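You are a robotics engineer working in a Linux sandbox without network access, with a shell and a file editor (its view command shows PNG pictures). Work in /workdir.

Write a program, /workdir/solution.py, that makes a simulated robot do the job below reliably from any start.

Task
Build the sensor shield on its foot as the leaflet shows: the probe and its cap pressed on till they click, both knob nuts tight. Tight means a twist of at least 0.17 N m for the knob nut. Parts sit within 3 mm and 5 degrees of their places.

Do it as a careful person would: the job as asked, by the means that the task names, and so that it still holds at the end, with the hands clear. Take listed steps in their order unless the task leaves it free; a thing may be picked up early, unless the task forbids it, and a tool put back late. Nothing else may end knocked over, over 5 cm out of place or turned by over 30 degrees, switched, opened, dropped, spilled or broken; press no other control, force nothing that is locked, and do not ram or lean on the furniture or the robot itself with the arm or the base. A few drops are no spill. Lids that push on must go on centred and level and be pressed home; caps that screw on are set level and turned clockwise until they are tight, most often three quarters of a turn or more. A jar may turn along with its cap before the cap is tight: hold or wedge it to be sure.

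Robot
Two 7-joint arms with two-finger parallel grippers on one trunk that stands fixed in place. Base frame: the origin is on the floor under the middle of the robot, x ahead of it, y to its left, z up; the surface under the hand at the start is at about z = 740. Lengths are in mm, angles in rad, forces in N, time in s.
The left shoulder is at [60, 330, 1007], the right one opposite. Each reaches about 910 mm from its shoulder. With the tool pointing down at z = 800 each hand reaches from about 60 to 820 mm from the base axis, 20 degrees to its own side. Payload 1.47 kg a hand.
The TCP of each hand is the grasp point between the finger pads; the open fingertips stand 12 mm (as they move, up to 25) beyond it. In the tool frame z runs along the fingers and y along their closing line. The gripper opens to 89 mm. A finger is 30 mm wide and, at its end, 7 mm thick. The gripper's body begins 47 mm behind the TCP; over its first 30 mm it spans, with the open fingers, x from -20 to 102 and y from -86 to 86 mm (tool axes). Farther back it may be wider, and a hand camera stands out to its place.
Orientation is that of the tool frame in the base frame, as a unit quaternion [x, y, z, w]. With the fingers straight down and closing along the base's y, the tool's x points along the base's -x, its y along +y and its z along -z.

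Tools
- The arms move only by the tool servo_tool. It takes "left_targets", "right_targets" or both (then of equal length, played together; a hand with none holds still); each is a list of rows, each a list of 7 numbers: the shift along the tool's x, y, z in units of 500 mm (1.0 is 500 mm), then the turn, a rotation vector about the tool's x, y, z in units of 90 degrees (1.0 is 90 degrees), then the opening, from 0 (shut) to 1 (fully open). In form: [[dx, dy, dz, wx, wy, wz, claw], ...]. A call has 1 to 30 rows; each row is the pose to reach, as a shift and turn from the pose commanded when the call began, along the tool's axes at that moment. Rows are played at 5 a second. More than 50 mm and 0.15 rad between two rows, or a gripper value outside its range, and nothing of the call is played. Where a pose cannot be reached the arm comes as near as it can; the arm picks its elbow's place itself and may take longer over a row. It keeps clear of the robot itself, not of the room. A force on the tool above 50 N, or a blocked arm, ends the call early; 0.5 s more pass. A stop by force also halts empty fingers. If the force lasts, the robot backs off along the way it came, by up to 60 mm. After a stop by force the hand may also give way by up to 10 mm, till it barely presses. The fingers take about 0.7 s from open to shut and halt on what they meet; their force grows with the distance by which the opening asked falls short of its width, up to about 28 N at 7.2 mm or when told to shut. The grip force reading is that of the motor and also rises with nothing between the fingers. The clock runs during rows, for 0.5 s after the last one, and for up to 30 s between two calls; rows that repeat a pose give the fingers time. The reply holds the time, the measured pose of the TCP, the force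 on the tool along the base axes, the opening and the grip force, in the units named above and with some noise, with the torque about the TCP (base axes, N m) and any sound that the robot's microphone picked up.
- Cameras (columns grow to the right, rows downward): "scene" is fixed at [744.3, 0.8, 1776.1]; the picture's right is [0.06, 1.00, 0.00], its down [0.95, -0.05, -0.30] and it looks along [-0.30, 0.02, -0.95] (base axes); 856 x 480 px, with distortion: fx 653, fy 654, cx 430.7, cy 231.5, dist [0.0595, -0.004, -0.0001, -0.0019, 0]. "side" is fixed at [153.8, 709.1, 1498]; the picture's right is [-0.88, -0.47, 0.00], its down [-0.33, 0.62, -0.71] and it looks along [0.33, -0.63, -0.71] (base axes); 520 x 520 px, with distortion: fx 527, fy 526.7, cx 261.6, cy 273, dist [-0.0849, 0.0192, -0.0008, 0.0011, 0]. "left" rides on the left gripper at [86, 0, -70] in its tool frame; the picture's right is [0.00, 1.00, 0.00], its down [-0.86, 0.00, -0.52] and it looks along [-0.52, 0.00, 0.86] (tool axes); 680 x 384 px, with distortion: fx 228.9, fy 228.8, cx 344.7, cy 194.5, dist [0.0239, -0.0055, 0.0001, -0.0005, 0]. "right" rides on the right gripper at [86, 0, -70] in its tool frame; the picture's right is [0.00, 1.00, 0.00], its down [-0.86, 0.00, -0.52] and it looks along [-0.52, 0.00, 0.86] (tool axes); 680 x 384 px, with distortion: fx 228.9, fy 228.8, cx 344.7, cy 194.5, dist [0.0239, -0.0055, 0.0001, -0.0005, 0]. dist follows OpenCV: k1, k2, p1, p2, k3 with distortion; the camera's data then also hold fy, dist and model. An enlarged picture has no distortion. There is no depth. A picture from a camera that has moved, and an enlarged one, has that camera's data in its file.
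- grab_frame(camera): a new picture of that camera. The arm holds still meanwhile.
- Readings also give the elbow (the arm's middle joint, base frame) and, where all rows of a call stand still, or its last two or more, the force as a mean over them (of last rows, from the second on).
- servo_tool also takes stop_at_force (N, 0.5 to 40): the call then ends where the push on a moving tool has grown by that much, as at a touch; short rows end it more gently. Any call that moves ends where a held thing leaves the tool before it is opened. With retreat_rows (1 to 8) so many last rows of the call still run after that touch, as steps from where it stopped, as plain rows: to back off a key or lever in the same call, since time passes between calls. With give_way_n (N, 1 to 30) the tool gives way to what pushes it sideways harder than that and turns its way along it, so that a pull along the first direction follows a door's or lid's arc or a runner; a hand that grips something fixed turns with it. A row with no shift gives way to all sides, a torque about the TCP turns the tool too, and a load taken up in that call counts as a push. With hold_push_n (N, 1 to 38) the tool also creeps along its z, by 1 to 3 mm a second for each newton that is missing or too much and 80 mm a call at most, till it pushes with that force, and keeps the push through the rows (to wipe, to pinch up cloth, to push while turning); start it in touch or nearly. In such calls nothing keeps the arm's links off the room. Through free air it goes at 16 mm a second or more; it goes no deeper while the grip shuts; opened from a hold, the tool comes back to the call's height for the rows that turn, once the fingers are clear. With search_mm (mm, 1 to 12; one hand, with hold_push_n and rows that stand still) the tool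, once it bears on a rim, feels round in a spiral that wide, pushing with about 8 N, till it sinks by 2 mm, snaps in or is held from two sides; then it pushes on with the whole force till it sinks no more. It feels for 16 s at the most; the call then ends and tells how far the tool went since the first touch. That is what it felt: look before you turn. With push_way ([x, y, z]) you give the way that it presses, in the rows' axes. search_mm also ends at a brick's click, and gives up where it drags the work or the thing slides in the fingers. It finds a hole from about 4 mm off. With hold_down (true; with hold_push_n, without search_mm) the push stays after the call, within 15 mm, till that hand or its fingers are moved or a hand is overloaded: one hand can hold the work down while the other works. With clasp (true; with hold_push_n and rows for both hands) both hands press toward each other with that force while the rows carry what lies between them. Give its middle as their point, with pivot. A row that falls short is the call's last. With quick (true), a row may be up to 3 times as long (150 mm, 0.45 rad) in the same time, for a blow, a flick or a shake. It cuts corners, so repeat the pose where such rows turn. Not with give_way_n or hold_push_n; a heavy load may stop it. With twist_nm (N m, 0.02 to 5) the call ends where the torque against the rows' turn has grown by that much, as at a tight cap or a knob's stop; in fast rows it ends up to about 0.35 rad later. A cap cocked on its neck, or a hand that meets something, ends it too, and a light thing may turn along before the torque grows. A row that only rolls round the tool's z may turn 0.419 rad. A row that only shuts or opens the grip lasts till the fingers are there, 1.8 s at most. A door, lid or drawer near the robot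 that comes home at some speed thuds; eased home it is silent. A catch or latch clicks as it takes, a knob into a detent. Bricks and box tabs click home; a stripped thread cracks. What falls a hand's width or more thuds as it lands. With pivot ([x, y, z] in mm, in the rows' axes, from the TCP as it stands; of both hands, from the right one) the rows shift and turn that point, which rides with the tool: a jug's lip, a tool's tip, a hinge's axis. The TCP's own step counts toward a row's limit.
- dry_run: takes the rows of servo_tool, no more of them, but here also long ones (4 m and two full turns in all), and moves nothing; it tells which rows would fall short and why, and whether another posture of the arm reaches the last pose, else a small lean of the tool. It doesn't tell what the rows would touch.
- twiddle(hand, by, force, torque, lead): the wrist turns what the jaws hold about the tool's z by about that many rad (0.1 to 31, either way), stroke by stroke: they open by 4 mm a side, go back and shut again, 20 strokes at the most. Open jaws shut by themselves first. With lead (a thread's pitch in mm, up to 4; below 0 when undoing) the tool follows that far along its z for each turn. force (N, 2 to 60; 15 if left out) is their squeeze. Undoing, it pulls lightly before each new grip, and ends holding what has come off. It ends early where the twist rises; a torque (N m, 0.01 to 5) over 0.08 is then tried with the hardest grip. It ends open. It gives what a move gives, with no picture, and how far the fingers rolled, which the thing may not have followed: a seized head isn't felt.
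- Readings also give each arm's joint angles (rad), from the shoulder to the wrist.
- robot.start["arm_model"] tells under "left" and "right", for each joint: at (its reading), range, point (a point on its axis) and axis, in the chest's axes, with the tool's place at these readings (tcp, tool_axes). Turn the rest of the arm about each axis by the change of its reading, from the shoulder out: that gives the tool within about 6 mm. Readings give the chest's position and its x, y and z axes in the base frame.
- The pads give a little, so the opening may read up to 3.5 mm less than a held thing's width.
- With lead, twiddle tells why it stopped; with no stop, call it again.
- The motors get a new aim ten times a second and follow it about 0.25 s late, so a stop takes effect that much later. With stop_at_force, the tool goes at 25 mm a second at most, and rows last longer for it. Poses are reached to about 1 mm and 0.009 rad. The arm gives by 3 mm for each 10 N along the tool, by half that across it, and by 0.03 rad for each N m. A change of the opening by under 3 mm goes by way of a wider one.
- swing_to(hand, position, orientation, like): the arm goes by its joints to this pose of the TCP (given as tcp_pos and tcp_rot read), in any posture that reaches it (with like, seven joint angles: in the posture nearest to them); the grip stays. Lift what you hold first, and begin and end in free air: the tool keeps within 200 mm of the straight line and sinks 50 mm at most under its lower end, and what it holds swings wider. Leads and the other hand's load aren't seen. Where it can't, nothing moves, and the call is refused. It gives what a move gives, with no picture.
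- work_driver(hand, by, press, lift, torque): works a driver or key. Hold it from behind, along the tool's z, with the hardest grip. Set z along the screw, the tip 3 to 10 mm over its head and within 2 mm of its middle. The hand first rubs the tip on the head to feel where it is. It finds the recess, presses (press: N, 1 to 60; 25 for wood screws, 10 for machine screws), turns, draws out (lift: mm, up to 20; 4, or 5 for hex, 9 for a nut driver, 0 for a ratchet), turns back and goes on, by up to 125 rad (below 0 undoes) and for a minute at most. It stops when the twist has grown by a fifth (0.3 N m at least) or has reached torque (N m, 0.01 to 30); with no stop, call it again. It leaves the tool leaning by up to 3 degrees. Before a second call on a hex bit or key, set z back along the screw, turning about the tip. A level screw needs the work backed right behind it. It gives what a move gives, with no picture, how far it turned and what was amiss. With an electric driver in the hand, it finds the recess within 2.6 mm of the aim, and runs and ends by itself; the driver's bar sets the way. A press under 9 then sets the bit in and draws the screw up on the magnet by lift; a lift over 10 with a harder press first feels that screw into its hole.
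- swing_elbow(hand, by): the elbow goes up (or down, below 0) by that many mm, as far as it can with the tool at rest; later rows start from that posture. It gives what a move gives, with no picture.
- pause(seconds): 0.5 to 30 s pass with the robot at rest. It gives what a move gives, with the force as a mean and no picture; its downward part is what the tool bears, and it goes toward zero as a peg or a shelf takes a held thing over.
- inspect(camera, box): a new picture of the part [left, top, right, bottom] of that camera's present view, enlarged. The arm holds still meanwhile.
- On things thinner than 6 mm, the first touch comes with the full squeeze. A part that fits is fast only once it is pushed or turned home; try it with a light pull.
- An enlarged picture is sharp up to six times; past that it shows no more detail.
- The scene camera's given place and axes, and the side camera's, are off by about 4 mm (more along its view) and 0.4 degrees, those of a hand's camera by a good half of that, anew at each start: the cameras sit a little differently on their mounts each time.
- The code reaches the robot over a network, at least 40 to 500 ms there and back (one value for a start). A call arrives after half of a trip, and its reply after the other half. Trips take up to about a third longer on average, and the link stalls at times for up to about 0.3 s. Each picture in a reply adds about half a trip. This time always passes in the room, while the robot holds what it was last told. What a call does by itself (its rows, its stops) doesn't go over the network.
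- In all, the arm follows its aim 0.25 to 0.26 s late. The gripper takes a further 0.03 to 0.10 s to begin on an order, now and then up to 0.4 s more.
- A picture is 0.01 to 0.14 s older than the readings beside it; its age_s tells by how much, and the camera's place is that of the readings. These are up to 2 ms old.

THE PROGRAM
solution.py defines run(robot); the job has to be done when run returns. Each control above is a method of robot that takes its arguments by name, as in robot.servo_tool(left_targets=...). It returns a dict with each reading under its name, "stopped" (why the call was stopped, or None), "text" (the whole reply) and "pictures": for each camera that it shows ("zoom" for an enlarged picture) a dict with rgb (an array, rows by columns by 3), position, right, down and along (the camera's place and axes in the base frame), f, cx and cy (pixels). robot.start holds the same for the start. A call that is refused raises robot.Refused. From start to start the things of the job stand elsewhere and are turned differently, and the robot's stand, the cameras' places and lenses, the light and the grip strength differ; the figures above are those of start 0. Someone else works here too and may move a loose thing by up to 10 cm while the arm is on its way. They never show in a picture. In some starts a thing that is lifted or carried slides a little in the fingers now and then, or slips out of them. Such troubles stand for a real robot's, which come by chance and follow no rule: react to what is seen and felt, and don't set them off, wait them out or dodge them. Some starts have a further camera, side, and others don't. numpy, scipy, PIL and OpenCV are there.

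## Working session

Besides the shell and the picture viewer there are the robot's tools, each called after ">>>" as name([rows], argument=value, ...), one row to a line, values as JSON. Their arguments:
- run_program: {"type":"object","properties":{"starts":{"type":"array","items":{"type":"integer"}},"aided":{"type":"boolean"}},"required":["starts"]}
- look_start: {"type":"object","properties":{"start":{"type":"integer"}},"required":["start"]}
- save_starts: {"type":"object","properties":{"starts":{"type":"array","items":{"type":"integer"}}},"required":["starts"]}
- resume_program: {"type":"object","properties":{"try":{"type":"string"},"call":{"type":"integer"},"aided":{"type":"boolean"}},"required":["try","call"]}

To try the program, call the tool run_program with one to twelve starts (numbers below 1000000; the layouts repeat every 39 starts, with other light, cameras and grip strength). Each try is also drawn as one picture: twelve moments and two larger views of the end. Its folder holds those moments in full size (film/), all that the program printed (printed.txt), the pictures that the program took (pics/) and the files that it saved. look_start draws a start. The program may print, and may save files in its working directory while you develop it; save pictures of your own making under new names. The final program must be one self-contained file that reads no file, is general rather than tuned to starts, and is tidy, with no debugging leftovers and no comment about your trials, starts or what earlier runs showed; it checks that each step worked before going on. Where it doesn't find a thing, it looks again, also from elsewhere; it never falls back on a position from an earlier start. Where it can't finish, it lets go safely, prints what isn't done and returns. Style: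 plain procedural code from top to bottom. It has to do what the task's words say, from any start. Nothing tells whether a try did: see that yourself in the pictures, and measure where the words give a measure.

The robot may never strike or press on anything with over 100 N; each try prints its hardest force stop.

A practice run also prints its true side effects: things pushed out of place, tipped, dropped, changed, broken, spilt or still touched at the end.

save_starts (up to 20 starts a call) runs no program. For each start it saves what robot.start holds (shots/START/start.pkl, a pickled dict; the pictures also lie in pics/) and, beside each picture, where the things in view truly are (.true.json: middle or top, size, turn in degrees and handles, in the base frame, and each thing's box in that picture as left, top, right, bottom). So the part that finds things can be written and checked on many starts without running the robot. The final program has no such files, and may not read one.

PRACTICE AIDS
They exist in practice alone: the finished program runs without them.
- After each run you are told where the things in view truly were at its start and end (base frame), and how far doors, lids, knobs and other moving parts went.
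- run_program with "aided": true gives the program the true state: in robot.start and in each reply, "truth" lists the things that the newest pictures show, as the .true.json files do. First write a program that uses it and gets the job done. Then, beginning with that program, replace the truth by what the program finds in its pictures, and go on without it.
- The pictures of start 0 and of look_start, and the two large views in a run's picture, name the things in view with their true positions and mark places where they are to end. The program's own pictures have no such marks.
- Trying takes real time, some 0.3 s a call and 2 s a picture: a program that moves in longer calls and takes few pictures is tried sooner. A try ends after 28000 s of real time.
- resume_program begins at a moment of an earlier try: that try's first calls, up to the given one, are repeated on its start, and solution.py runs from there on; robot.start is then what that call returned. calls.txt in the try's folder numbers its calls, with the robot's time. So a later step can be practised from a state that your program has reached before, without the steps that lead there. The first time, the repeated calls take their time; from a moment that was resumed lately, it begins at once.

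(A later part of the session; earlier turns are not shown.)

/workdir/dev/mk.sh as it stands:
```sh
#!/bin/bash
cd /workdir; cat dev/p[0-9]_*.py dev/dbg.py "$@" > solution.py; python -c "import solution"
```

```bash
cd /workdir; dev/mk.sh dev/x9.py; cat dev/p5_work.py | sed -n 1,360p
```

```text
# ---------------------------------------------------------------- keeping track of the loose parts

KIT = {"probe": 1, "cap": 1, "spacer": 10, "ring": 4, "roof": 1, "nut": 2}


def in_plain_view(view, part, heights):
    """Whether neither the picture's edge, nor the fingers, nor a taller thing hides some of a part."""
    points = outline(part, view["position"])[0]
    line = np.linspace(middle(part), view["position"], 80)
    line = line[np.linalg.norm((line - middle(part))[:, :2], axis=1) > radius(part["kind"]) + length(part["kind"]) / 2 + 4]
    return bool(in_sight(view, points).mean() > 0.95 and past_fingers(view, points).mean() > 0.75
                and (line[:, 2] > heights[cells(line)]).all())


def update_parts(view):
    """Bring the list of loose parts up to date with what a view shows."""
    heights = height_map()[0]
    plain, hidden, glimpsed = [], [], []
    for part in loose_parts(view):
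        (plain if in_plain_view(view, part, heights) else glimpsed).append(part)
    for part in world["parts"]:
        if in_plain_view(view, part, heights):
            plain.append(refitted(view, part))
        else:
            hidden.append(part)
    plain = sorted((part for part in plain if part["rating"] > 0.15), key=lambda part: -part["rating"])
    world["parts"] = distinct(strays() + plain + hidden + [part for part in glimpsed if part["rating"] > 0.3])


def forget(part):
    world["parts"] = [other for other in world["parts"] if not overlap(other, part)]


def tally(kind):
    return sum(part["kind"] == kind and part["rating"] > 0.2 for part in world["parts"] + world["built"][1:])


def missing(kind):
    return tally(kind) < KIT[kind]


def search_for(kind, hand, point):
    """Look round a point for a part that is not where it was, then over the whole table."""
    for view in overview_and_details(hand, point):
        update_parts(view)
    if missing(kind):
        take_stock(survey(overview_and_details))


def holders(point):
    """The large parts that something may have fallen on, the nearest to a point first."""
    parts = [tower_top()] + [part for part in world["parts"] if part["kind"] in LARGE and not part.get("stray")]
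    return sorted(parts, key=lambda part: np.linalg.norm((part["base"] - point)[:2]))


def unexplained(view):
    """A view with those edges blanked out that the large parts, the rods and what is on the foot account for."""
    known = np.zeros(view["rgb"].shape[:2], np.uint8)
    for part in holders(view["position"]):
        seen = fit(view, part, level_moves(1.5))
        points, along = outline(seen, view["position"])
        strokes = np.clip(project(view, points[:, None] + along[:, None] * [[-3.3], [3.3]]), -3000, 3000).round().astype(np.int32)
        if seen["score"] > 0.3:
            cv2.polylines(known, strokes, False, 1, int(np.clip(2.2 / pixel_size(view, middle(part)), 3, 20)))
    for part in world["built"] + [dict(rod, kind="stem") for rod in world["rods"]]:
        if part["kind"] not in LARGE and rim_points(part)[:, 2].max() > tower_top()["base"][2] + 16:
            known[silhouette(view, part, 0.8)] = 1
    return dict(view, picture=dict(view["picture"], edges={0: edge_field(view, 0) * (known == 0)[..., None]}))


def stray_guesses(view, holder, kind):
    """Rough readings of a part that has fallen on or against a large one, the likeliest first."""
    if kind in LARGE:
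        top = MAT_Z + ROD_TOP if holder is tower_top() else holder["base"][2] + 20
        levels, leans, stride, search = np.arange(MAT_Z, top, 16), (0, 15, 30, 45), 45, (100, 0.0, 4.0, 6)
    else:
        levels, leans, stride, search = [holder["base"][2] + 15], (0, 25, 55, 90, 180), 30, (62, 0.0, 1.5, 4)
    guesses = [scan(view, tipped(kind, holder["base"] * [1, 1, 0] + level * UP, yaw, lean), *search)
               for level in levels for lean in leans for yaw in range(0, 360 if lean % 180 else 1, stride)]
    return sorted(guesses, key=lambda guess: -guess["score"])


def stray_readings(hand, view, holder, kind):
    """Readings of whatever may be a part of one kind on or against a large one."""
    if kind in LARGE:
        view = unexplained(view)
        return [tilted(view, guess) for guess in stray_guesses(view, holder, kind)[:4]]
    view = look_at(hand, middle(holder), 70)
    spots = [at_height(view, pixel, holder["base"][2] + 25)
             for pixel in blobs(view, "dark" if kind == "nut" else COLOURS[kind], (0, 6), (17, 21), 0.42)]
    spots = [spot for spot in spots if kind != "spacer" and np.linalg.norm(spot - holder["base"]) < 75][:3]
    spots += [bulk(guess) for guess in distinct(stray_guesses(unexplained(view), holder, kind))[:3]]
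    views = [look_at(hand, spot, 40) for spot in spots]
    return [small_part(view, project(view, spot), kind, holder) for view, spot in zip(views, spots)]


def search_strays(goal, point):
    """Look for a missing part on each large one, from two sides; one that has slid down the rods to its goal counts as built."""
    known = np.array([bulk(part) for part in world["parts"] + world["built"] if part.get("rating", 1.0) > 0.3])
    for shift, holder in itertools.product((-35, 45), holders(point)):
        hand = "right" if holder["base"][1] < 0 else "left"
        readings = stray_readings(hand, overview(hand, holder["base"] + shift * heading(60)), holder, goal["kind"])
        readings = [part for part in readings if part["rating"] > 0.22 and np.linalg.norm(known - bulk(part), axis=1).min() > 8]
        if readings:
            part = max(readings, key=lambda reading: reading["rating"])
            if goal["how"] == "thread" and on_end(part) and np.linalg.norm(middle(part) - middle(goal)) < 5:
                world["built"].append(goal)
            else:
                world["parts"] = distinct([part] + world["parts"])
            return


def look_closely(move):
    """Look at a move's part from close by; gives the part as it shows there, or None."""
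    hand, part = move["hand"], move["part"]
    make_way_for(hand)
    try:
        travel(hand, move["lookout"], move["axes"])
    except Trouble as trouble:
        print(f"Choosing another way to the {part['kind']}: {trouble}.")
        world["failed"].append((move["place"], move["axes"]))
        return None
    view = look_at(hand, bulk(part), radius(part["kind"]) + 35)
    holder = holders(bulk(part))[0] if part.get("stray") else None
    readings = [refitted(view, part)] + [other for other in find_parts(view) if overlap(other, part) and not holder]
    if part["kind"] not in LARGE:
        readings.append(small_part(view, project(view, bulk(part)), part["kind"], holder))
    elif holder or max(reading["rating"] for reading in readings) < 0.4:
        readings.append(tilted(view, readings[0]))
    seen = max(readings, key=lambda reading: reading["rating"] * (1.3 if reading["kind"] == part["kind"] else 1.0))
    update_parts(view)
    forget(part)
    if seen["rating"] > 0.16:
        forget(seen)
        world["parts"].append(seen)
        if seen["kind"] == part["kind"]:
            return seen
    world["failed"].append((move["place"], move["axes"]))
    return None


def line_up(goals):
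    """Choose the next move, and look at its part until the picture bears the choice out."""
    kind, move, surveys = goals[0]["kind"], None, 0
    for _ in range(12):
        urgent = [part for part in strays() if sum(np.linalg.norm(place - bulk(part)) < 45 for place, _ in world["failed"]) < 4]
        for parts in (urgent, world["parts"]):
            move = move or next_move([part for part in parts if part["kind"] == kind], goals)
        if move is None:
            if surveys == 2:
                break
            surveys += 1
            take_stock(survey(overview_and_details))
            continue
        last, part = move, look_closely(move)
        move = part and best_move(part, last["goals"], last["total"] + 3)
        if part is None and missing(last["part"]["kind"]):
            search_for(last["part"]["kind"], last["hand"], middle(last["part"]))
        if move and move["hand"] == last["hand"] and np.linalg.norm(turn_between(move["axes"], last["axes"])) < 0.6:
            return move
    raise Trouble(f"no {kind} is found that a hand can take")


# ---------------------------------------------------------------- keeping track of the foot

def rod_marks():
    """What shows where each rod is: its tip, or the nut on it."""
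    return [next((part for part in world["built"] if part["kind"] == "nut" and overlap(part, rod)), rod) for rod in world["rods"]]


def carried(part, old, new, angle):
    """A part after a level move that takes one point to another and turns by an angle about it."""
    spin = turn(np.radians(angle) * UP)
    return dict(part, base=old + (new - old) * [1, 1, 0] + spin @ (part["base"] - old), axes=spin @ part["axes"])


def shift_foot(old, new, angle):
    """Note that the foot has moved, with all that is on it or on its way there."""
    for name in ("built", "rods"):
        world[name] = [carried(part, old, new, angle) for part in world[name]]
    for arm in (world[hand] for hand in HANDS):
        if arm["goal"] and arm["goal"]["how"] != "rest":
            arm["goal"] = carried(arm["goal"], old, new, angle)


def follow_rods(view, reach):
    """Note where the foot stands, if a view shows both its rods near where they were."""
    seen = [scan(view, mark, reach, 0.025) for mark in rod_marks()]
    old, new = (np.array([mark["base"] for mark in marks]) for marks in (rod_marks(), seen))
    if min(mark["score"] for mark in seen) < 0.18 or abs(np.linalg.norm((new[0] - new[1])[:2]) - 2 * ROD_SPAN) > 1.0:
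        return False
    shift_foot(old.mean(0), new.mean(0), (bearing(new[0] - new[1]) - bearing(old[0] - old[1]) + 180) % 360 - 180)
    return True


def find_tower(hand):
    """Find the foot anew from well above, by the uppermost large part on it and by the rods."""
    steps = np.mgrid[-120:121:3, -120:121:3].reshape(2, -1).T
    moves = np.column_stack([steps, np.zeros((len(steps), 4))])
    for shift in (0, -110, 110):
        top = tower_top()
        view = overview(hand, top["base"] + [0, shift, 0])
        values, shares, _ = evidence(view, top, moves, 5)
        places = distinct([moved(top, move) for move in moves[np.argsort(-(values @ shares))[:200]]])[:3]
        guesses = [(fit(view, place, level_moves(3))["base"], angle) for place in places for angle in range(-90, 90, 4)]
        base, angle = max(guesses, key=lambda guess: sum(
            fit(view, carried(mark, top["base"], *guess), level_moves(2), 2)["score"] for mark in rod_marks()))
        shift_foot(top["base"], base, angle)
        if follow_rods(view, 3):
            return
        shift_foot(base, top["base"], -angle)
    raise Trouble("the rods are not in sight")


def shows_rods(hand, place, axes):
    """Whether the camera would see both rods well, past the fingers and what they hold."""
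    view, held = view_from(hand, place, axes), world[hand]["held"]
    points = np.vstack([middle(mark) + (radius(mark["kind"]) + 6) * np.vstack([np.eye(3), -np.eye(3)]) for mark in rod_marks()])
    if held and silhouette(view, in_room(held, place, axes))[tuple(np.clip(project(view, points), 0, [679, 383]).astype(int).T[::-1])].any():
        return False
    return bool(in_sight(view, points).all() and past_fingers(view, points).all() and unit(view["position"] - points)[:, 2].min() > 0.6)


def rod_lookouts(hand, place, axes):
    """Free poses near a given one from which the camera sees both rods, the nearest first."""
    heights, points = height_map()[1], riding_points(hand)
    for distance, rise, angle in itertools.product((0, 35, 70, 105, 135), (0, 40), range(0, 360, 45)):
        spot = place + distance * heading(angle) + rise * UP
        if ((distance or not angle) and shows_rods(hand, spot, axes) and headroom(heights, points, spot, axes) > 15
                and posture(hand, spot, axes) is not None):
            yield spot, axes


def look_at_rods(hand, poses):
    """Whether a look from near one of some poses, or else from over the foot, shows the rods near where they were."""
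    over = world["built"][0]["base"] + (ROD_TOP + 75) * UP
    poses = poses + [(over, attitude(bearing(over - shoulder(hand)) + yaw)) for yaw in (0, 70, -70)]
    lookouts = (lookout for pose in poses for lookout in itertools.islice(rod_lookouts(hand, *pose), 0, 4, 3))
    for place, axes in itertools.islice(lookouts, 3):
        travel(hand, place, axes)
        if follow_rods(look_at(hand, [middle(mark) for mark in rod_marks()], 18), 5):
            return True
    return False


def check_foot(hand, place, axes):
    """See where the foot now stands, from near a pose over it."""
    if not look_at_rods(hand, [(place, axes)]):
        find_tower(hand)
        if not look_at_rods(hand, []):
            raise Trouble("the rods do not show from close by")


# ---------------------------------------------------------------- taking a part

def glide(hand, place, axes, width=None):
    """A short straight move, raised where something is in the way, with the fingers going to a width."""
    heights, points = height_map()[1], np.vstack([riding_points(hand), hand_points(round(width or opening(hand)))])
    start, start_axes = tool(hand)
    spin = turn_between(start_axes, axes)
    if np.linalg.norm(spin) > 0.7 or np.linalg.norm((place - start)[:2]) > 170 or not within_reach(hand, place, axes):
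        travel(hand, place, axes)
    else:
        way = [(start + share * (place - start), turn(share * spin) @ start_axes) for share in np.linspace(0, 1, 20)]
        rise = 5 - min(headroom(heights, points, *pose) for pose in way)
        if rise > 0:
            travel(hand, place, axes)
    if slide(hand, place, axes, width, rest=2)["stopped"]:
        raise Trouble(f"the {hand} hand was stopped on its way")


def holds(hand):
    held = world[hand]["held"]
    return held is not None and -3.5 < opening(hand) - grip_width(held) < 1.5


def seen_in_hand(view, held, spread):
    """How a view shows the held part; spread says how far it may have shifted along each of the base's axes."""
    part, side = in_room(held, *view["tool"]), view["tool"][1][:, 1]
    across = np.cross(side, unit(middle(part) - view["position"]))
    shifts = [np.r_[2.5 * max(spread) * across, 0, 0, 0], np.r_[0.8 * side, 0, 0, 0]]
    seen = fit(view, part, shifts, pull=0.2)
    tipped = fit(view, seen, shifts + [np.r_[0, 0, 0, 0.35 * side]], pull=0.2)
    if tipped["score"] > 1.15 * seen["score"] + 0.03:
        seen = tipped
    if seen["kind"] in LARGE:
        seen = turned_to_holes(view, seen)
    ray, shift = unit(middle(seen) - view["position"]) / spread, (middle(seen) - middle(part)) / spread
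    return in_tool(moved(seen, np.r_[-(shift @ ray) / (ray @ ray) * ray * spread, 0, 0, 0]), *view["tool"])


def roll_out(hand, part):
    """Sweep the fingertips over a lying part that they cannot get hold of, to roll it towards more room."""
    way = way_out(part)
    nudge(hand, 12 * UP, width=15, rest=3)
    if not nudge(hand, -25 * way, stop_at_force=5)["stopped"]:
        nudge(hand, -14.5 * UP, stop_at_force=3, step=2)
        nudge(hand, 75 * way, stop_at_force=12, step=4)


def pick_up(move):
    hand, part, place, axes = move["hand"], move["part"], move["place"], move["axes"]
    points = np.vstack([hand_points(round(opening(hand))), hand_points(round(move["width"]))])
    over = place + UP * max(0.0, 7 - headroom(height_map()[1], points, place, axes))
    glide(hand, over, axes, move["width"])
    settle(hand, over, axes, 0.7)
    if not nudge(hand, place - over, stop_at_force=4, step=2 if move["pinch"] else 45)["stopped"]:
        settle(hand, place, axes, 1.0)
    if tool(hand)[0][2] > place[2] + 2.5 + move["pinch"]:
        raise Trouble(f"the fingers met something on their way to the {part['kind']}")
    slide(hand, width=0)
    view = look_at(hand, outline(part, tool(hand)[0] + axes @ CAMERA_PLACE)[0], 6)
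    forget(part)
    held = world[hand]["held"] = seen_in_hand(view, squared_up(in_tool(part, *tool(hand))), np.array([1.2, 1.2, 0.2]))
    askew = not holds(hand) and 0.45 * grip_width(held) < opening(hand) < move["width"] - 1
    if askew:
        held["felt width"] = opening(hand) + 0.5
    if holds(hand) and nudge(hand, 20 * UP, **{"stop_at_force": 12} if askew or part.get("stray") else {})["stopped"]:
        world[hand]["held"] = None
    if not holds(hand):
        if move["pinch"] and not on_end(part) and not by_the_ends(held):
            roll_out(hand, part)
        raise Trouble(f"the {part['kind']} is not between the fingers")
    if askew and move["goal"]["how"] != "rest":
        raise Trouble(f"the {part['kind']} sits askew between the fingers")


# ---------------------------------------------------------------- putting a part

# Where to aim in turn, in mm along and across the pads, when a part does not go on.
TRIES = ((0, 0), (0, 0), (1.3, 0), (-1.3, 0), (0, 1.3), (0, -1.3), (2.6, 0), (-2.6, 0))


def held_part(hand):
    return in_room(world[hand]["held"], *tool(hand))


def height_over(hand):
    """How far the held part is above its goal."""
    return float(middle(held_part(hand))[2] - middle(world[hand]["goal"])[2])


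def over_goal(hand, height):
    place, axes = tool_pose(world[hand]["held"], world[hand]["goal"])
    return place + height * UP, axes


def lower(hand, height, force, step=1.5):
    """Bring the held part down to a height over its goal, in short rows, so that a touch ends the move gently."""
    return nudge(hand, (height - height_over(hand)) * UP, stop_at_force=force, step=step)


def check_grip(hand):
    if not holds(hand):
        raise Trouble(f"the {world[hand]['held']['kind']} has left the fingers")


def take_aim(hand, offset=np.zeros(3)):
```

```bash
cd /workdir; cat dev/p5_work.py | sed -n 361,700p; cat dev/dbg.py
```

```text
    """See how the part sits in the fingers, and bring it to just over where its goal begins to guide it."""
    arm = world[hand]
    check_grip(hand)
    view = look_at(hand, outline(held_part(hand), view_from(hand, *tool(hand))["position"])[0], 8)
    arm["held"] = seen_in_hand(view, arm["held"], np.array([0.4, 0.4, 3.0]))
    place, axes = over_goal(hand, arm["goal"]["entry"] + 3)
    lenient = dict(arm["goal"], **{"may fall": arm["goal"]["may fall"] + 2})
    if not within_reach(hand, place, axes) or not way_to_put(arm["held"], lenient, height_map()):
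        raise Trouble(f"the {arm['held']['kind']} has shifted too far in the fingers")
    slide(hand, place + offset, axes, stop_at_force=5)
    settle(hand, place + offset, axes, 0.35)


def peck(hand, height, depth, force):
    """Lower the held part over a rod, towards a height; where it bears on the tip, lift it and try a little to one side."""
    arm = world[hand]
    side = tool(hand)[1][:, 1]
    for ahead, aside in TRIES:
        take_aim(hand, ahead * np.cross(side, UP) + aside * side)
        lower(hand, height, force)
        for _ in range(4):
            if not -depth <= height_over(hand) - arm["goal"]["entry"] < -1.5 or yielding(hand, -1.0) > 5:
                break
        check_grip(hand)
        excess = height_over(hand) - arm["goal"]["entry"]
        if excess < -depth:
            return
        ray = middle(held_part(hand)) - view_from(hand, *tool(hand))["position"]
        arm["held"] = in_tool(moved(held_part(hand), np.r_[-ray / ray[2] * (excess - np.clip(excess, -3, 0.5)), 0, 0, 0]), *tool(hand))
        nudge(hand, 22 * UP)
        check_foot(hand, *tool(hand))
        glide(hand, *over_goal(hand, arm["goal"]["entry"] + 12))
    raise Trouble(f"the {arm['held']['kind']} does not go over the rod")


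def yielding(hand, rise):
    """Move the tool up or down a little, and give way to what pushes it sideways; gives the upward force on it."""
    for shift in (rise, 0.0, 0.0, 0.0):
        force = np.array(world[hand + "_wrist_force"]) * [1, 1, 0]
        if shift or np.linalg.norm(force) > 2.0:
            nudge(hand, 0.3 * (force - np.clip(force, -0.4, 0.4)) + shift * UP, rest=2)
    return world[hand + "_wrist_force"][2]


def push_home(hand, clicks):
    """Push straight down till so many catches have clicked, then ease off without pulling; tells whether they hold."""
    force = world[hand + "_wrist_force"][2]
    for _ in range(28):
        if force < (3 if world["clicks"] >= clicks else 20):
            force = yielding(hand, -1.0)
    for _ in range(16):
        if force > 5:
            force = yielding(hand, 1.2)
    return world["clicks"] >= clicks


def feel_down(hand):
    """Let the held part find its way down to its seat under a light push; tells whether it got near."""
    for _ in range(3):
        if height_over(hand) > 3.5:
            lower(hand, 2, 4, 1.0)
    if height_over(hand) > 3.5 and world["clicks"] < 1:
        slide(hand, rest=4, hold_push_n=12, search_mm=3, push_way=(-tool(hand)[1][2]).tolist())
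    for _ in range(8):
        if height_over(hand) > 3.5 and yielding(hand, -1.2) > 7:
            break
    check_grip(hand)
    return height_over(hand) < 5


def press_on(hand):
    """Press the held part on till it clicks."""
    arm, clicks = world[hand], len(world["built"])
    side = tool(hand)[1][:, 1]
    for ahead, aside in TRIES[:6]:
        take_aim(hand, ahead * np.cross(side, UP) + aside * side)
        if feel_down(hand) and (push_home(hand, clicks) or push_home(hand, clicks)):
            return
        lower(hand, ROD_TOP + MAT_Z + 20 - arm["goal"]["base"][2], 25)
        check_foot(hand, *tool(hand))
        glide(hand, *over_goal(hand, arm["goal"]["entry"] + 12))
    raise Trouble(f"the {arm['held']['kind']} does not click home")


def thread_on(hand):
    """Lower the held part over the rods as far as the hand has room."""
    arm = world[hand]

    def lowest():
        way = way_to_put(arm["held"], dict(arm["goal"], **{"may fall": np.inf}), height_map())
        return way["put place"][2] - over_goal(hand, 0)[0][2] if way else arm["goal"]["may fall"]

    peck(hand, max(lowest(), arm["goal"]["entry"] - 11), 7, 10)
    for _ in range(3):
        if height_over(hand) > lowest() + 1.5:
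            lower(hand, lowest(), 8, 4.0)
    if height_over(hand) > arm["goal"]["may fall"] + 4:
        raise Trouble(f"the {arm['held']['kind']} sticks on the rod")


def twiddle(hand, angle):
    """Turn a nut on its rod, stroke by stroke; gives how far the fingers rolled, and what stopped them."""
    reply = call("twiddle", hand=hand, by=angle, force=15.0, torque=0.07 if angle > 0 else 0.4, lead=float(np.sign(angle)))
    world[hand]["aim"] = reading(hand)
    world[hand]["claw"] = 0.0 if holds(hand) else opening(hand) / FULL_OPENING
    return reply.get("fingers rolled", 0.0), reply["stopped"] or ""


def run_down(hand):
    """Spin a nut down its rod; tells whether it came to bear after about as many turns as the free thread has."""
    rolled = 0.0
    for _ in range(6):
        more, stop = twiddle(hand, 22.0)
        rolled += more
        if "twist" in stop and rolled > 30:
            return True
        if "nothing" in stop or rolled > 65:
            break
    return False


def screw_on(hand):
    """Set the held nut on its rod and run it down to the roof; one that binds or does not take comes off again."""
    peck(hand, world[hand]["goal"]["entry"] - 7, 3.0, 7)
    if not run_down(hand):
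        for _ in range(6):
            if "nothing" in twiddle(hand, -22.0)[1] or holds(hand):
                raise Trouble("the nut does not run down")
        run_down(hand)


def set_down(hand):
    check_grip(hand)
    lower(hand, -6, 3)


def let_go(hand):
    """Open the fingers a little and go straight up, clear of everything."""
    arm = world[hand]
    width = (grip_width(arm["held"]) if arm["held"] else opening(hand)) + RELEASE
    slide(hand, width=max(width, opening(hand)), rest=1)
    arm["held"] = arm["goal"] = None
    nudge(hand, UP * max(20.0, 25 - headroom(height_map()[1], hand_points(round(width)), *tool(hand))), step=30)


def shows_in_place(hand, goal):
    view = look_at(hand, middle(goal), radius(goal["kind"]) + 20)
    seen = fit(view, goal, level_moves(2) + [[0, 0, 2.5, 0, 0, 0]])
    apart = np.linalg.norm(project(view, middle(seen)) - project(view, middle(goal))) * pixel_size(view, middle(goal))
    return seen["score"] > 0.25 and apart < 2.5


def sits_right(hand, goal):
    """Whether a picture, from here or else from further up, shows a part in its place."""
    if shows_in_place(hand, goal):
        return True
    slide(hand, width=FULL_OPENING)
    check_foot(hand, *tool(hand))
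    return shows_in_place(hand, world["built"][-1])


def put(hand, goal):
    arm = world[hand]
    arm["goal"] = goal
    if goal["how"] == "rest":
        travel(hand, *over_goal(hand, 15))
    else:
        check_foot(hand, *over_goal(hand, max(goal["entry"], MAT_Z + ROD_TOP - goal["base"][2]) + 20))
        glide(hand, *over_goal(hand, goal["entry"] + 12))
    {"press": press_on, "thread": thread_on, "screw": screw_on, "rest": set_down}[goal["how"]](hand)
    goal = arm["goal"]
    world["parts" if goal["how"] == "rest" else "built"].append(goal.get("end", goal))
    let_go(hand)
    if goal["how"] != "rest" and not sits_right(hand, goal):
        goal, count = world["built"].pop(), len(world["built"])
        take_stock(survey(overview_and_details))
        if missing(goal["kind"]) and goal["how"] != "press":
            search_strays(goal, goal["base"])
        if missing(goal["kind"]):
            world["built"].append(goal)
            world["unseen"].append(goal["kind"])
        if len(world["built"]) == count:
            raise Trouble(f"the {goal['kind']} has fallen off")


def rest_for(hand):
    """Poses on free spots in which the hand can set down what it holds, the best first."""
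    part, maps = held_part(hand), height_map()
    ways = [way_to_put(world[hand]["held"], goal, maps) for spot in free_spots(part)
            for stand in (1, 0, -1) for goal in rests(part["kind"], spot, stand)]
    ways = sorted(filter(None, ways), key=lambda way: way["put cost"])
    return (way["goal"] for way in ways if posture(hand, way["put place"], way["put axes"]) is not None)


def free_hand(hand):
    """Set down what a hand still holds, on a free spot or else where it is, and lift the hand clear."""
    if holds(hand):
        nudge(hand, UP * max(0.0, MAT_Z + ROD_TOP + 15 - bottom(held_part(hand))), step=20)
        for goal in itertools.islice(rest_for(hand), 0, 9, 3):
            try:
                return put(hand, goal)
            except Trouble as trouble:
                print(f"Setting the {goal['kind']} down another way: {trouble}.")
            if not holds(hand):
                break
    if holds(hand):
        nudge(hand, UP * (TABLE_Z - bottom(held_part(hand))), stop_at_force=4, step=15)
    if not world[hand]["parked"]:
        let_go(hand)


def do_step(index):
    """Bring one part to its place, by way of a free spot if need be."""
    for _ in range(8):
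        if len(world["built"]) > index + 1:
            return
        name, goals = steps(world["built"][0])[index]
        move = line_up(goals)
        try:
            pick_up(move)
            put(move["hand"], move["goal"])
        except Trouble as trouble:
            print(f"Trying {name} again: {trouble}.")
            world["failed"].append((move["place"], move["axes"]))
            if holds(move["hand"]):
                world["failed"].append((move["put place"], move["put axes"]))
            where = tool(move["hand"])[0]
            free_hand(move["hand"])
            search_for(move["part"]["kind"], move["hand"], where)
            if missing(goals[0]["kind"]):
                search_strays(steps(world["built"][0])[index][1][0], where)
    if len(world["built"]) <= index + 1:
        raise Trouble(f"{name} does not get to its place")


# ---------------------------------------------------------------- going over what is built

def come_over(index, height, width):
    """Bring a hand, fingers down and across the rods' line, to a height over a part on the foot; gives the hand."""
    place, yaw = world["built"][index]["base"] + height * UP, bearing(world["built"][0]["axes"][:, 0])
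    for hand, skew, half in itertools.product(sorted(HANDS, key=lambda hand: world[hand]["parked"]), (0, 30, -30), (0, 180)):
        poses = [(place + rise * UP, attitude(yaw + skew + half - spin)) for rise, spin in ((30, 0), (-25, 0), (-25, 80))]
        if all(posture(hand, *pose) is not None for pose in poses):
            make_way_for(hand)
            check_foot(hand, *poses[0])
            place = world["built"][index]["base"] + height * UP
            glide(hand, place, poses[0][1], width)
            settle(hand, place, poses[0][1], 0.5)
            return hand
    raise Trouble(f"no hand reaches the {world['built'][index]['kind']}")


def turn_nut(hand, angle, **options):
    """Turn the held nut clockwise, pushing down so that the foot stays put; gives the reply."""
    rows = [[0, 0, 0, 0, 0, row * 0.04, 0] for row in [0] * 7 + list(range(1, int(angle / (0.04 * np.pi / 2)) + 1))]
    reply = call("servo_tool", **{hand + "_targets": rows}, hold_push_n=12, **options)
    world[hand]["aim"] = reading(hand)
    return reply


def tighten(index):
    """Turn a nut that is run down till the wrist feels more than the twist asked for, and then a little more."""
    for twist in (0.26, 0.26, 0.24, 0.22, 0.21, 0.2):
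        hand = come_over(index, GRIPS["nut"][3] + fingertip(GRIPS["nut"][2]) + 20, GRIPS["nut"][2] + 10)
        nudge(hand, -20 * UP, stop_at_force=5)
        world[hand]["held"] = in_tool(world["built"][index], *tool(hand))
        try:
            slide(hand, width=0)
            check_grip(hand)
            tight = "torque" in (turn_nut(hand, 1.15, twist_nm=twist)["stopped"] or "")
            if tight:
                turn_nut(hand, 0.2)
                return
        finally:
            let_go(hand)
    raise Trouble("a nut does not come tight")


def with_retries(action, *arguments):
    for _ in range(2):
        try:
            return action(*arguments)
        except Trouble as trouble:
            print(f"Trying again: {trouble}.")
    return action(*arguments)


def run(robot):
    begin(robot)
    undone = [name for name, _ in steps(standing("foot", np.zeros(3)))] + ["the tightening of the nuts"]
    try:
        with_retries(get_bearings)
        for index in range(len(undone) - 1):
            with_retries(do_step, index)
            undone.pop(0)
        for index in (-1, -2, -1, -2):
            with_retries(tighten, index)
        undone.pop(0)
    except Trouble as trouble:
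        print(f"Stopped: {trouble}.")
    try:
        for hand in HANDS:
            free_hand(hand)
            park(hand)
    except Trouble as trouble:
        print(f"While clearing the hands: {trouble}.")
    if world["clicks"] < 2:
        undone.append("the clicks of the probe and its cap")
    for kind in world["unseen"]:
        print(f"A {kind} was put on, but no picture showed it in its place.")
    print("Not done: " + ", ".join(undone) + "." if undone else "The sensor shield is built.")


# ==== development only
import pickle as _pk, time as _tm, traceback as _tb, sys as _sys
_LOG=[];_CK=[];_T0=_tm.time();np.set_printoptions(suppress=True,precision=2,linewidth=200)
def say(*a):
    with open('o.txt','a') as f: print(*a,file=f)
def _short(s): return s.split('; the commanded')[0].replace('the force on the tool changed by as much as was asked','FORCE').replace('stopped in ','').replace(' (left hand)','').replace(' (right hand)','')
_call=call;_NOW=[0,0];_TR=[None]
def call(control,**k):
    try: r=_call(control,**k)
    except Trouble as e: _NOW[1]+=1;say('   !!',e);raise
    _NOW[0]=r.get('time',_NOW[0]);_NOW[1]+=1;_TR[0]=r.get('truth')
    if control!='inspect' and (r.get('stopped') or r.get('heard') or control in('twiddle','pause') or 'hold_push_n' in k):
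        h=k.get('hand') or [x for x in HANDS if x+'_targets' in k or not world[x]['parked'] and control=='pause'][0]
        ex={a:b for a,b in r.items() if not a.startswith(HANDS+('chest','stop')) and a not in('pictures','text','time','truth')}
        f=_sys._getframe(1);ch=[]
        while f and len(ch)<3:
            if f.f_code.co_name not in('g','slide','nudge'): ch.append(f.f_code.co_name)
            f=f.f_back
        say('   >','<'.join(ch),_NOW,tool(h)[0].round(1),'F',r.get(h+'_wrist_force'),'T',r.get(h+'_torque'),'w',opening(h),_short(r.get('stopped') or ''),str(ex).replace('the '+h+' tool went since the first touch','went'))
    return r
_enlarge=enlarge
def enlarge(hand,box):
    v=_enlarge(hand,box)
    f=_sys._getframe(1)
    while f.f_code.co_name in('look_at','g'): f=f.f_back
    pic={k:x for k,x in v['picture'].items() if k!='rgb'}
    _LOG.append(dict(pic=pic,jpg=cv2.imencode('.jpg',v['rgb'],[1,97])[1],tag=f.f_code.co_name,hand=hand,width=opening(hand),held=world[hand]['held'],time=_NOW[0],call=_NOW[1],
       mount=world[hand]['mount'],bias=world[hand]['bias'],built=list(world.get('built',[])),parts=list(world.get('parts',[])),truth=_TR[0]))
    return v
def _wrap(name,show):
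    f=globals()[name]
    def g(*a,**k):
        c0=_NOW[1]
        try: r=f(*a,**k)
        except Trouble as e: say(' TROUBLE in',name,_NOW,e);raise
        _NOW.append(_NOW[1]-c0)
        try: t=show(r,*a,**k)
        except Exception as e: t='show failed '+repr(e)
        del _NOW[2:]
        if t is not None: say(f'{name} t{_NOW[0]:.0f} c{_NOW[1]} v{len(_LOG)-1}',t)
        return r
    globals()[name]=g
def _p(p): return 'None' if not p else f"{p['kind']}{'' if p['axes'][2,2]>.97 else 'L%.0f'%bearing(p['axes'][:,2])}{'' if abs(p['axes'][2,2])<.05 or p['axes'][2,2]>.97 else '/%.0f'%np.degrees(np.arccos(p['axes'][2,2].clip(-1,1)))} {middle(p).round(1)} {p.get('rating',p.get('score',0)):.2f}"
def _att(a): return f"yaw {bearing(np.cross(a[:,1],UP)):.0f} tilt {np.degrees(np.arctan2(a[2,0],-a[2,2])):.0f}"
def _keep():
    import copy
    keep={k:copy.deepcopy(x) for k,x in world.items() if k not in('robot','pictures','mat','ground','text','truth')}
    for k in ('mat','ground'):
        if k in world: keep[k]=cv2.imencode('.png',world[k].astype(np.uint16))[1]
    keep['lens']={h:{k:x for k,x in world['pictures'][h].items() if k not in('rgb','edges','materials')} for h in HANDS}
    return keep
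def _dump():
    _pk.dump(dict(log=_LOG,world=_keep(),ck=_CK),open('log.pkl','wb'));say('real',round(_tm.time()-_T0),'sim',_NOW)
def _ck(): _CK.append((_NOW[1],_keep()));return f'checkpoint {len(_CK)-1} built {len(world["built"])} real {_tm.time()-_T0:.0f}'
def _miss(h,p,a): return f"{(tool(h)[0]-p).round(1)} {(1000*turn_between(a,tool(h)[1])).round()} n{_NOW[2]}"
_wrap('calibrate',lambda r,h,V,f:f"{h} {len(V)} mount {world[h]['mount']} foot {r['base']} {bearing(r['axes'][:,0]):.2f}")
_wrap('take_stock',lambda r,V:f'{len(world["parts"])}: '+' | '.join(_p(p) for p in sorted(world['parts'],key=lambda p:p['kind'])))
_wrap('get_bearings',lambda r:_ck())
_wrap('do_step',lambda r,g:_ck()+'\n')
_wrap('look_closely',lambda r,m:f"{_p(m['part'])} -> {_p(r)} n{len(world['parts'])}")
_wrap('line_up',lambda m,g:f"{m['hand']} {_p(m['part'])} take {_att(m['axes'])} bite {bite(m['held']):.0f}{' PINCH'*m['pinch']} -> {m['goal']['how']} {m['goal'].get('lean','')} {_att(m['put axes'])} cost {m['total']:.1f}")
_settle=settle
def settle(h,p,a,w):
    global nudge
    n0=nudge;tr=[(tool(h)[0]-p).round(1)]
    def nudge(*x,**k): r=n0(*x,**k);tr.append((tool(h)[0]-p).round(1));return r
    try: _settle(h,p,a,w)
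    finally: nudge=n0
    say('settle',w,(1000*turn_between(a,tool(h)[1])).round(),' '.join(str(t.tolist()).replace(' ','') for t in tr))
_wrap('pick_up',lambda r,m:f"w {opening(m['hand'])} held {world[m['hand']]['held']['base'].round(1)}")
for _n in ('thread_on','press_on','screw_on','set_down','peck'): _wrap(_n,lambda r,h,*a:f"off {(held_part(h)['base']-world[h]['goal']['base']).round(1)} F {world[h+'_wrist_force']} w {opening(h)}")
_wrap('seen_in_hand',lambda r,v,h,s:f" d {(middle(r)-middle(h)).round(1)} rot {np.degrees(turn_between(h['axes'],r['axes'])).round(1)} score {r['score']:.2f} offset {world[v['hand']]['offset']}")
_wrap('shift_foot',lambda r,o,n,a:f" {(n-o)[:2]} {a:.2f} -> {world['built'][0]['base'][:2]} {bearing(world['built'][0]['axes'][:,0]):.1f}")
_wrap('follow_rods',lambda r,v,x:None if r else 'FAILED')
_wrap('sits_right',lambda r,h,g:r)
_wrap('shows_in_place',lambda r,h,g:None if r else 'NOT SEEN')
_wrap('stray_readings',lambda r,h,v,o,k:f"on {_p(o)}: "+' | '.join(_p(p) for p in r))
_wrap('search_strays',lambda r,g,p:f"built {len(world['built'])} strays {[_p(p) for p in strays()]} truth {[(t['centre']) for t in _TR[0] or [] if g['kind'] in t['name'] and t['centre'][2]>765]}")
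_wrap('find_tower',lambda r,h:'')
_wrap('tighten',lambda r,i:f"{i}")
_wrap('feel_down',lambda r,h:f"{r} h {height_over(h):.1f} F {world[h+'_wrist_force']}")
_wrap('yielding',lambda r,h,x:f"{x:.1f} F {world[h+'_wrist_force']} T {world[h+'_torque']} {tool(h)[0].round(1)}")
def _room(h,way):
    H=height_map()[1];P=riding_points(h);return min(headroom(H,P,*forward(h,j)[:2]) for j in way[1:])
def _odd(r,h,g,m):
    room=_room(h,r[1]);arch=abs(r[1][12]-(r[1][0]+r[1][24])/2).max()
    if room<15 or arch>.1 or not m: return f"{h} rise {r[0]} fall {r[2]} room {room:.0f} arch {arch:.2f} may {m} from {joint_angles(h)} to {g}"
_wrap('route',_odd)
_swing=swing
def swing(h,p,a,j):
    j0=joint_angles(h);r=_swing(h,p,a,j)
    if not r or abs(joint_angles(h)-j).max()>.45: say('   swing',r,'from',j0,'like',j,'got',joint_angles(h))
    return r
_wrap('push_home',lambda r,h,c:f"{r} clicks {world['clicks']} F {world[h+'_wrist_force']} z {tool(h)[0]}")
_wrap('come_over',lambda r,i,h,w:f"{r} {i}")
_run=run;_RES=[]
def run(robot):
    try:
        if robot.start['time']<1:
            _run(robot)
            return
        _NOW[1],W=_pk.load(open(_RES[0]+'/log.pkl','rb'))['ck'][_RES[1]]
        world.update(W,robot=robot);world['mat']=cv2.imdecode(W['mat'],-1)>0;world['ground']=cv2.imdecode(W['ground'],-1).astype(np.float32)
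        world['pictures']={h:dict(W['lens'][h],rgb=np.zeros((384,680,3),np.uint8)) for h in HANDS}
        for h in HANDS: world[h].setdefault('goal',None)
        for p in world['parts']+world['built']: p.setdefault('rating',1.0)
        for i in range(len(world['built'])-1,_RES[2]): do_step(i)
        for h in HANDS: free_hand(h);park(h)
    except Exception: say(_tb.format_exc());print('EXC')
    finally: _dump()
```

>>> run_program(starts=[39,43,60,45], aided=true)

```text
start 39: the program ran to its end; ended at 1094 s after 464 calls; force stops 0; side effects: none; picture: runs/027_start39/film.png
truly, at the start (base frame, mm): shield spacer middle [327.0, -320.0, 748.0], turned 9.0 degrees; shield spacer middle [547.0, 155.0, 759.0], turned 97.0 degrees; louvre ring middle [435.0, 235.0, 763.0], turned -90.0 degrees; shield spacer middle [439.0, -90.0, 759.0], turned 155.0 degrees; shield spacer middle [479.0, -89.0, 759.0], turned -63.0 degrees; louvre ring middle [435.0, 385.0, 763.0], turned -90.0 degrees; shield spacer middle [551.0, -341.0, 746.0], turned -2.0 degrees; shield spacer middle [444.0, 12.0, 759.0], turned 118.0 degrees; louvre ring middle [585.0, 235.0, 763.0], turned -90.0 degrees; shield spacer middle [360.0, -52.0, 759.0], turned -97.0 degrees; shield spacer middle [336.0, 19.0, 748.0], turned -129.0 degrees; louvre ring middle [585.0, 385.0, 763.0], turned -90.0 degrees; shield spacer middle [663.0, -146.0, 759.0], turned -131.0 degrees; shield spacer middle [336.0, -156.0, 748.0], turned -26.0 degrees; shield roof middle [580.0, -100.0, 764.0], turned -90.0 degrees; temperature probe middle [439.0, 90.0, 775.0], turned 111.0 degrees
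truly, at the end (base frame, mm): shield spacer middle [327.0, -320.0, 748.0], turned 9.0 degrees; shield spacer middle [530.0, 107.0, 775.0], turned 93.0 degrees; louvre ring middle [444.0, 195.0, 763.0], turned -90.0 degrees; shield spacer middle [439.0, -90.0, 759.0], turned 155.0 degrees; shield spacer middle [479.0, -89.0, 759.0], turned -63.0 degrees; louvre ring middle [435.0, 385.0, 763.0], turned -90.0 degrees; shield spacer middle [551.0, -341.0, 746.0], turned -2.0 degrees; shield spacer middle [531.0, 33.0, 775.0], turned -159.0 degrees; louvre ring middle [527.0, 71.0, 865.0], turned -90.0 degrees; shield spacer middle [360.0, -52.0, 759.0], turned -97.0 degrees; shield spacer middle [336.0, 19.0, 748.0], turned -129.0 degrees; louvre ring middle [585.0, 385.0, 763.0], turned -90.0 degrees; shield spacer middle [663.0, -146.0, 759.0], turned -131.0 degrees; shield spacer middle [336.0, -156.0, 748.0], turned -26.0 degrees; shield roof middle [580.0, -100.0, 764.0], turned -90.0 degrees; temperature probe middle [530.0, 70.0, 791.0], turned 128.0 degrees
Trying the probe again: dropped.
Trying the cap again: dropped.
Trying a spacer of level 1 again: dropped.
Trying a spacer of level 1 again: dropped.
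Trying ring 1 again: dropped.
Stopped 5 ring 1 does not get to its place

start 43: the program ran to its end; ended at 850 s after 331 calls; force stops 0; side effects: none; picture: runs/027_start43/film.png
truly, at the start (base frame, mm): shield spacer middle [341.0, 304.0, 748.0], turned 135.0 degrees; shield spacer middle [327.0, 270.0, 746.0], turned 82.0 degrees; louvre ring middle [435.0, 285.0, 763.0], turned -90.0 degrees; shield spacer middle [654.0, 68.0, 759.0], turned 137.0 degrees; shield spacer middle [501.0, -287.0, 748.0], turned -54.0 degrees; louvre ring middle [435.0, 435.0, 763.0], turned -90.0 degrees; shield spacer middle [684.0, -242.0, 748.0], turned 71.0 degrees; shield spacer middle [336.0, 102.0, 748.0], turned -51.0 degrees; louvre ring middle [585.0, 285.0, 763.0], turned -90.0 degrees; shield spacer middle [324.0, -17.0, 748.0], turned -115.0 degrees; shield spacer middle [369.0, -88.0, 759.0], turned -176.0 degrees; louvre ring middle [585.0, 435.0, 763.0], turned -90.0 degrees; shield spacer middle [663.0, -26.0, 759.0], turned -53.0 degrees; shield spacer middle [488.0, -69.0, 759.0], turned 70.0 degrees; shield roof middle [580.0, -50.0, 764.0], turned -90.0 degrees; temperature probe middle [326.0, 412.0, 748.0], turned -89.0 degrees
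truly, at the end (base frame, mm): shield spacer middle [341.0, 304.0, 748.0], turned 135.0 degrees; shield spacer middle [327.0, 270.0, 746.0], turned 82.0 degrees; louvre ring middle [435.0, 285.0, 763.0], turned -90.0 degrees; shield spacer middle [654.0, 68.0, 759.0], turned 137.0 degrees; shield spacer middle [501.0, -287.0, 748.0], turned -54.0 degrees; louvre ring middle [435.0, 435.0, 763.0], turned -90.0 degrees; shield spacer middle [684.0, -242.0, 748.0], turned 71.0 degrees; shield spacer middle [336.0, 102.0, 748.0], turned -51.0 degrees; louvre ring middle [585.0, 285.0, 763.0], turned -90.0 degrees; shield spacer middle [324.0, -17.0, 748.0], turned -115.0 degrees; shield spacer middle [369.0, -88.0, 759.0], turned -176.0 degrees; louvre ring middle [585.0, 435.0, 763.0], turned -90.0 degrees; shield spacer middle [663.0, -26.0, 759.0], turned -53.0 degrees; shield spacer middle [488.0, -69.0, 759.0], turned 70.0 degrees; shield roof middle [582.0, -52.0, 764.0], turned -90.0 degrees; temperature probe middle [530.0, 120.0, 791.0], turned 168.0 degrees
Trying the probe again: dropped.
Trying the cap again: dropped.
Trying the cap again: the fingers met something on their way to the cap.
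Trying the cap again: the fingers met something on their way to the cap.
Trying the cap again: the fingers met something on their way to the cap.
Trying the cap again: the fingers met something on their way to the cap.
Trying the cap again: the fingers met something on their way to the cap.
Trying the cap again: the fingers met something on their way to the cap.
Trying the cap again: the fingers met something on their way to the cap.
Stopped 2 the cap does not get to its place

start 60: the program ran to its end; ended at 655 s after 334 calls; force stops 0; side effects: none; picture: runs/027_start60/film.png
truly, at the start (base frame, mm): shield spacer middle [445.0, -446.0, 748.0], turned 124.0 degrees; shield spacer middle [421.0, -215.0, 759.0], turned -120.0 degrees; louvre ring middle [378.0, 112.0, 763.0], turned 179.0 degrees; shield spacer middle [281.0, -33.0, 748.0], turned -165.0 degrees; shield spacer middle [611.0, -15.0, 759.0], turned -151.0 degrees; louvre ring middle [385.0, 285.0, 763.0], turned -90.0 degrees; shield spacer middle [363.0, -195.0, 759.0], turned 104.0 degrees; shield spacer middle [333.0, 23.0, 759.0], turned -129.0 degrees; louvre ring middle [535.0, 135.0, 763.0], turned -90.0 degrees; shield spacer middle [395.0, -43.0, 759.0], turned -31.0 degrees; shield spacer middle [360.0, -424.0, 759.0], turned -74.0 degrees; louvre ring middle [535.0, 285.0, 763.0], turned -90.0 degrees; shield spacer middle [398.0, -96.0, 759.0], turned 10.0 degrees; shield spacer middle [310.0, -439.0, 748.0], turned 86.0 degrees; shield roof middle [520.0, -172.0, 764.0], turned -180.0 degrees; temperature probe middle [308.0, -235.0, 775.0], turned 104.0 degrees
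truly, at the end (base frame, mm): shield spacer middle [445.0, -446.0, 748.0], turned 124.0 degrees; shield spacer middle [421.0, -215.0, 759.0], turned -120.0 degrees; louvre ring middle [378.0, 112.0, 763.0], turned 179.0 degrees; shield spacer middle [281.0, -33.0, 748.0], turned -165.0 degrees; shield spacer middle [611.0, -15.0, 759.0], turned -151.0 degrees; louvre ring middle [385.0, 285.0, 763.0], turned -90.0 degrees; shield spacer middle [363.0, -195.0, 759.0], turned 104.0 degrees; shield spacer middle [333.0, 23.0, 759.0], turned -129.0 degrees; louvre ring middle [535.0, 135.0, 763.0], turned -90.0 degrees; shield spacer middle [395.0, -43.0, 759.0], turned -31.0 degrees; shield spacer middle [360.0, -424.0, 759.0], turned -74.0 degrees; louvre ring middle [535.0, 285.0, 763.0], turned -90.0 degrees; shield spacer middle [398.0, -96.0, 759.0], turned 10.0 degrees; shield spacer middle [310.0, -439.0, 748.0], turned 86.0 degrees; shield roof middle [520.0, -172.0, 764.0], turned -180.0 degrees; temperature probe middle [480.0, -30.0, 791.0], turned -142.0 degrees
Trying the probe again: dropped.
Trying the probe again: the fingers met something on their way to the probe.
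Trying the probe again: the probe sits askew between the fingers.
Trying the cap again: dropped.
Stopped 2 no cap is found that a hand can take

start 45: the program ran to its end; ended at 862 s after 477 calls; force stops 0; side effects: none; picture: runs/027_start45/film.png
truly, at the start (base frame, mm): shield spacer middle [378.0, -32.0, 759.0], turned 116.0 degrees; shield spacer middle [496.0, 201.0, 759.0], turned -167.0 degrees; louvre ring middle [326.0, 278.0, 763.0], turned 95.0 degrees; shield spacer middle [577.0, 93.0, 759.0], turned 73.0 degrees; shield spacer middle [266.0, 70.0, 746.0], turned -83.0 degrees; louvre ring middle [385.0, 435.0, 763.0], turned -90.0 degrees; shield spacer middle [466.0, -294.0, 748.0], turned -161.0 degrees; shield spacer middle [272.0, 111.0, 748.0], turned 147.0 degrees; louvre ring middle [535.0, 285.0, 763.0], turned -90.0 degrees; shield spacer middle [332.0, -272.0, 759.0], turned 81.0 degrees; shield spacer middle [289.0, -143.0, 746.0], turned 144.0 degrees; louvre ring middle [535.0, 435.0, 763.0], turned -90.0 degrees; shield spacer middle [553.0, -272.0, 759.0], turned -37.0 degrees; shield spacer middle [279.0, -3.0, 748.0], turned -138.0 degrees; shield roof middle [500.0, -36.0, 764.0], turned -4.0 degrees; temperature probe middle [441.0, 301.0, 775.0], turned 21.0 degrees
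truly, at the end (base frame, mm): shield spacer middle [481.0, 82.0, 775.0], turned 134.0 degrees; shield spacer middle [479.0, 156.0, 775.0], turned -114.0 degrees; louvre ring middle [480.0, 118.0, 783.0], turned 91.0 degrees; shield spacer middle [352.0, 50.0, 757.0], turned 150.0 degrees; shield spacer middle [266.0, 70.0, 746.0], turned -83.0 degrees; louvre ring middle [385.0, 435.0, 763.0], turned -90.0 degrees; shield spacer middle [466.0, -294.0, 748.0], turned -161.0 degrees; shield spacer middle [479.0, 156.0, 793.0], turned -113.0 degrees; louvre ring middle [486.0, -185.0, 763.0], turned 0.0 degrees; shield spacer middle [332.0, -272.0, 759.0], turned 81.0 degrees; shield spacer middle [289.0, -143.0, 746.0], turned 144.0 degrees; louvre ring middle [535.0, 435.0, 763.0], turned -90.0 degrees; shield spacer middle [553.0, -272.0, 759.0], turned -37.0 degrees; shield spacer middle [279.0, -3.0, 748.0], turned -138.0 degrees; shield roof middle [500.0, -36.0, 764.0], turned -4.0 degrees; temperature probe middle [480.0, 119.0, 791.0], turned 73.0 degrees
Trying the probe again: dropped.
Trying the cap again: dropped.
Trying a spacer of level 1 again: dropped.
Trying a spacer of level 1 again: dropped.
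Trying ring 1 again: dropped.
Trying ring 1 again: the ring has shifted too far in the fingers.
Trying a spacer of level 2 again: dropped.
```

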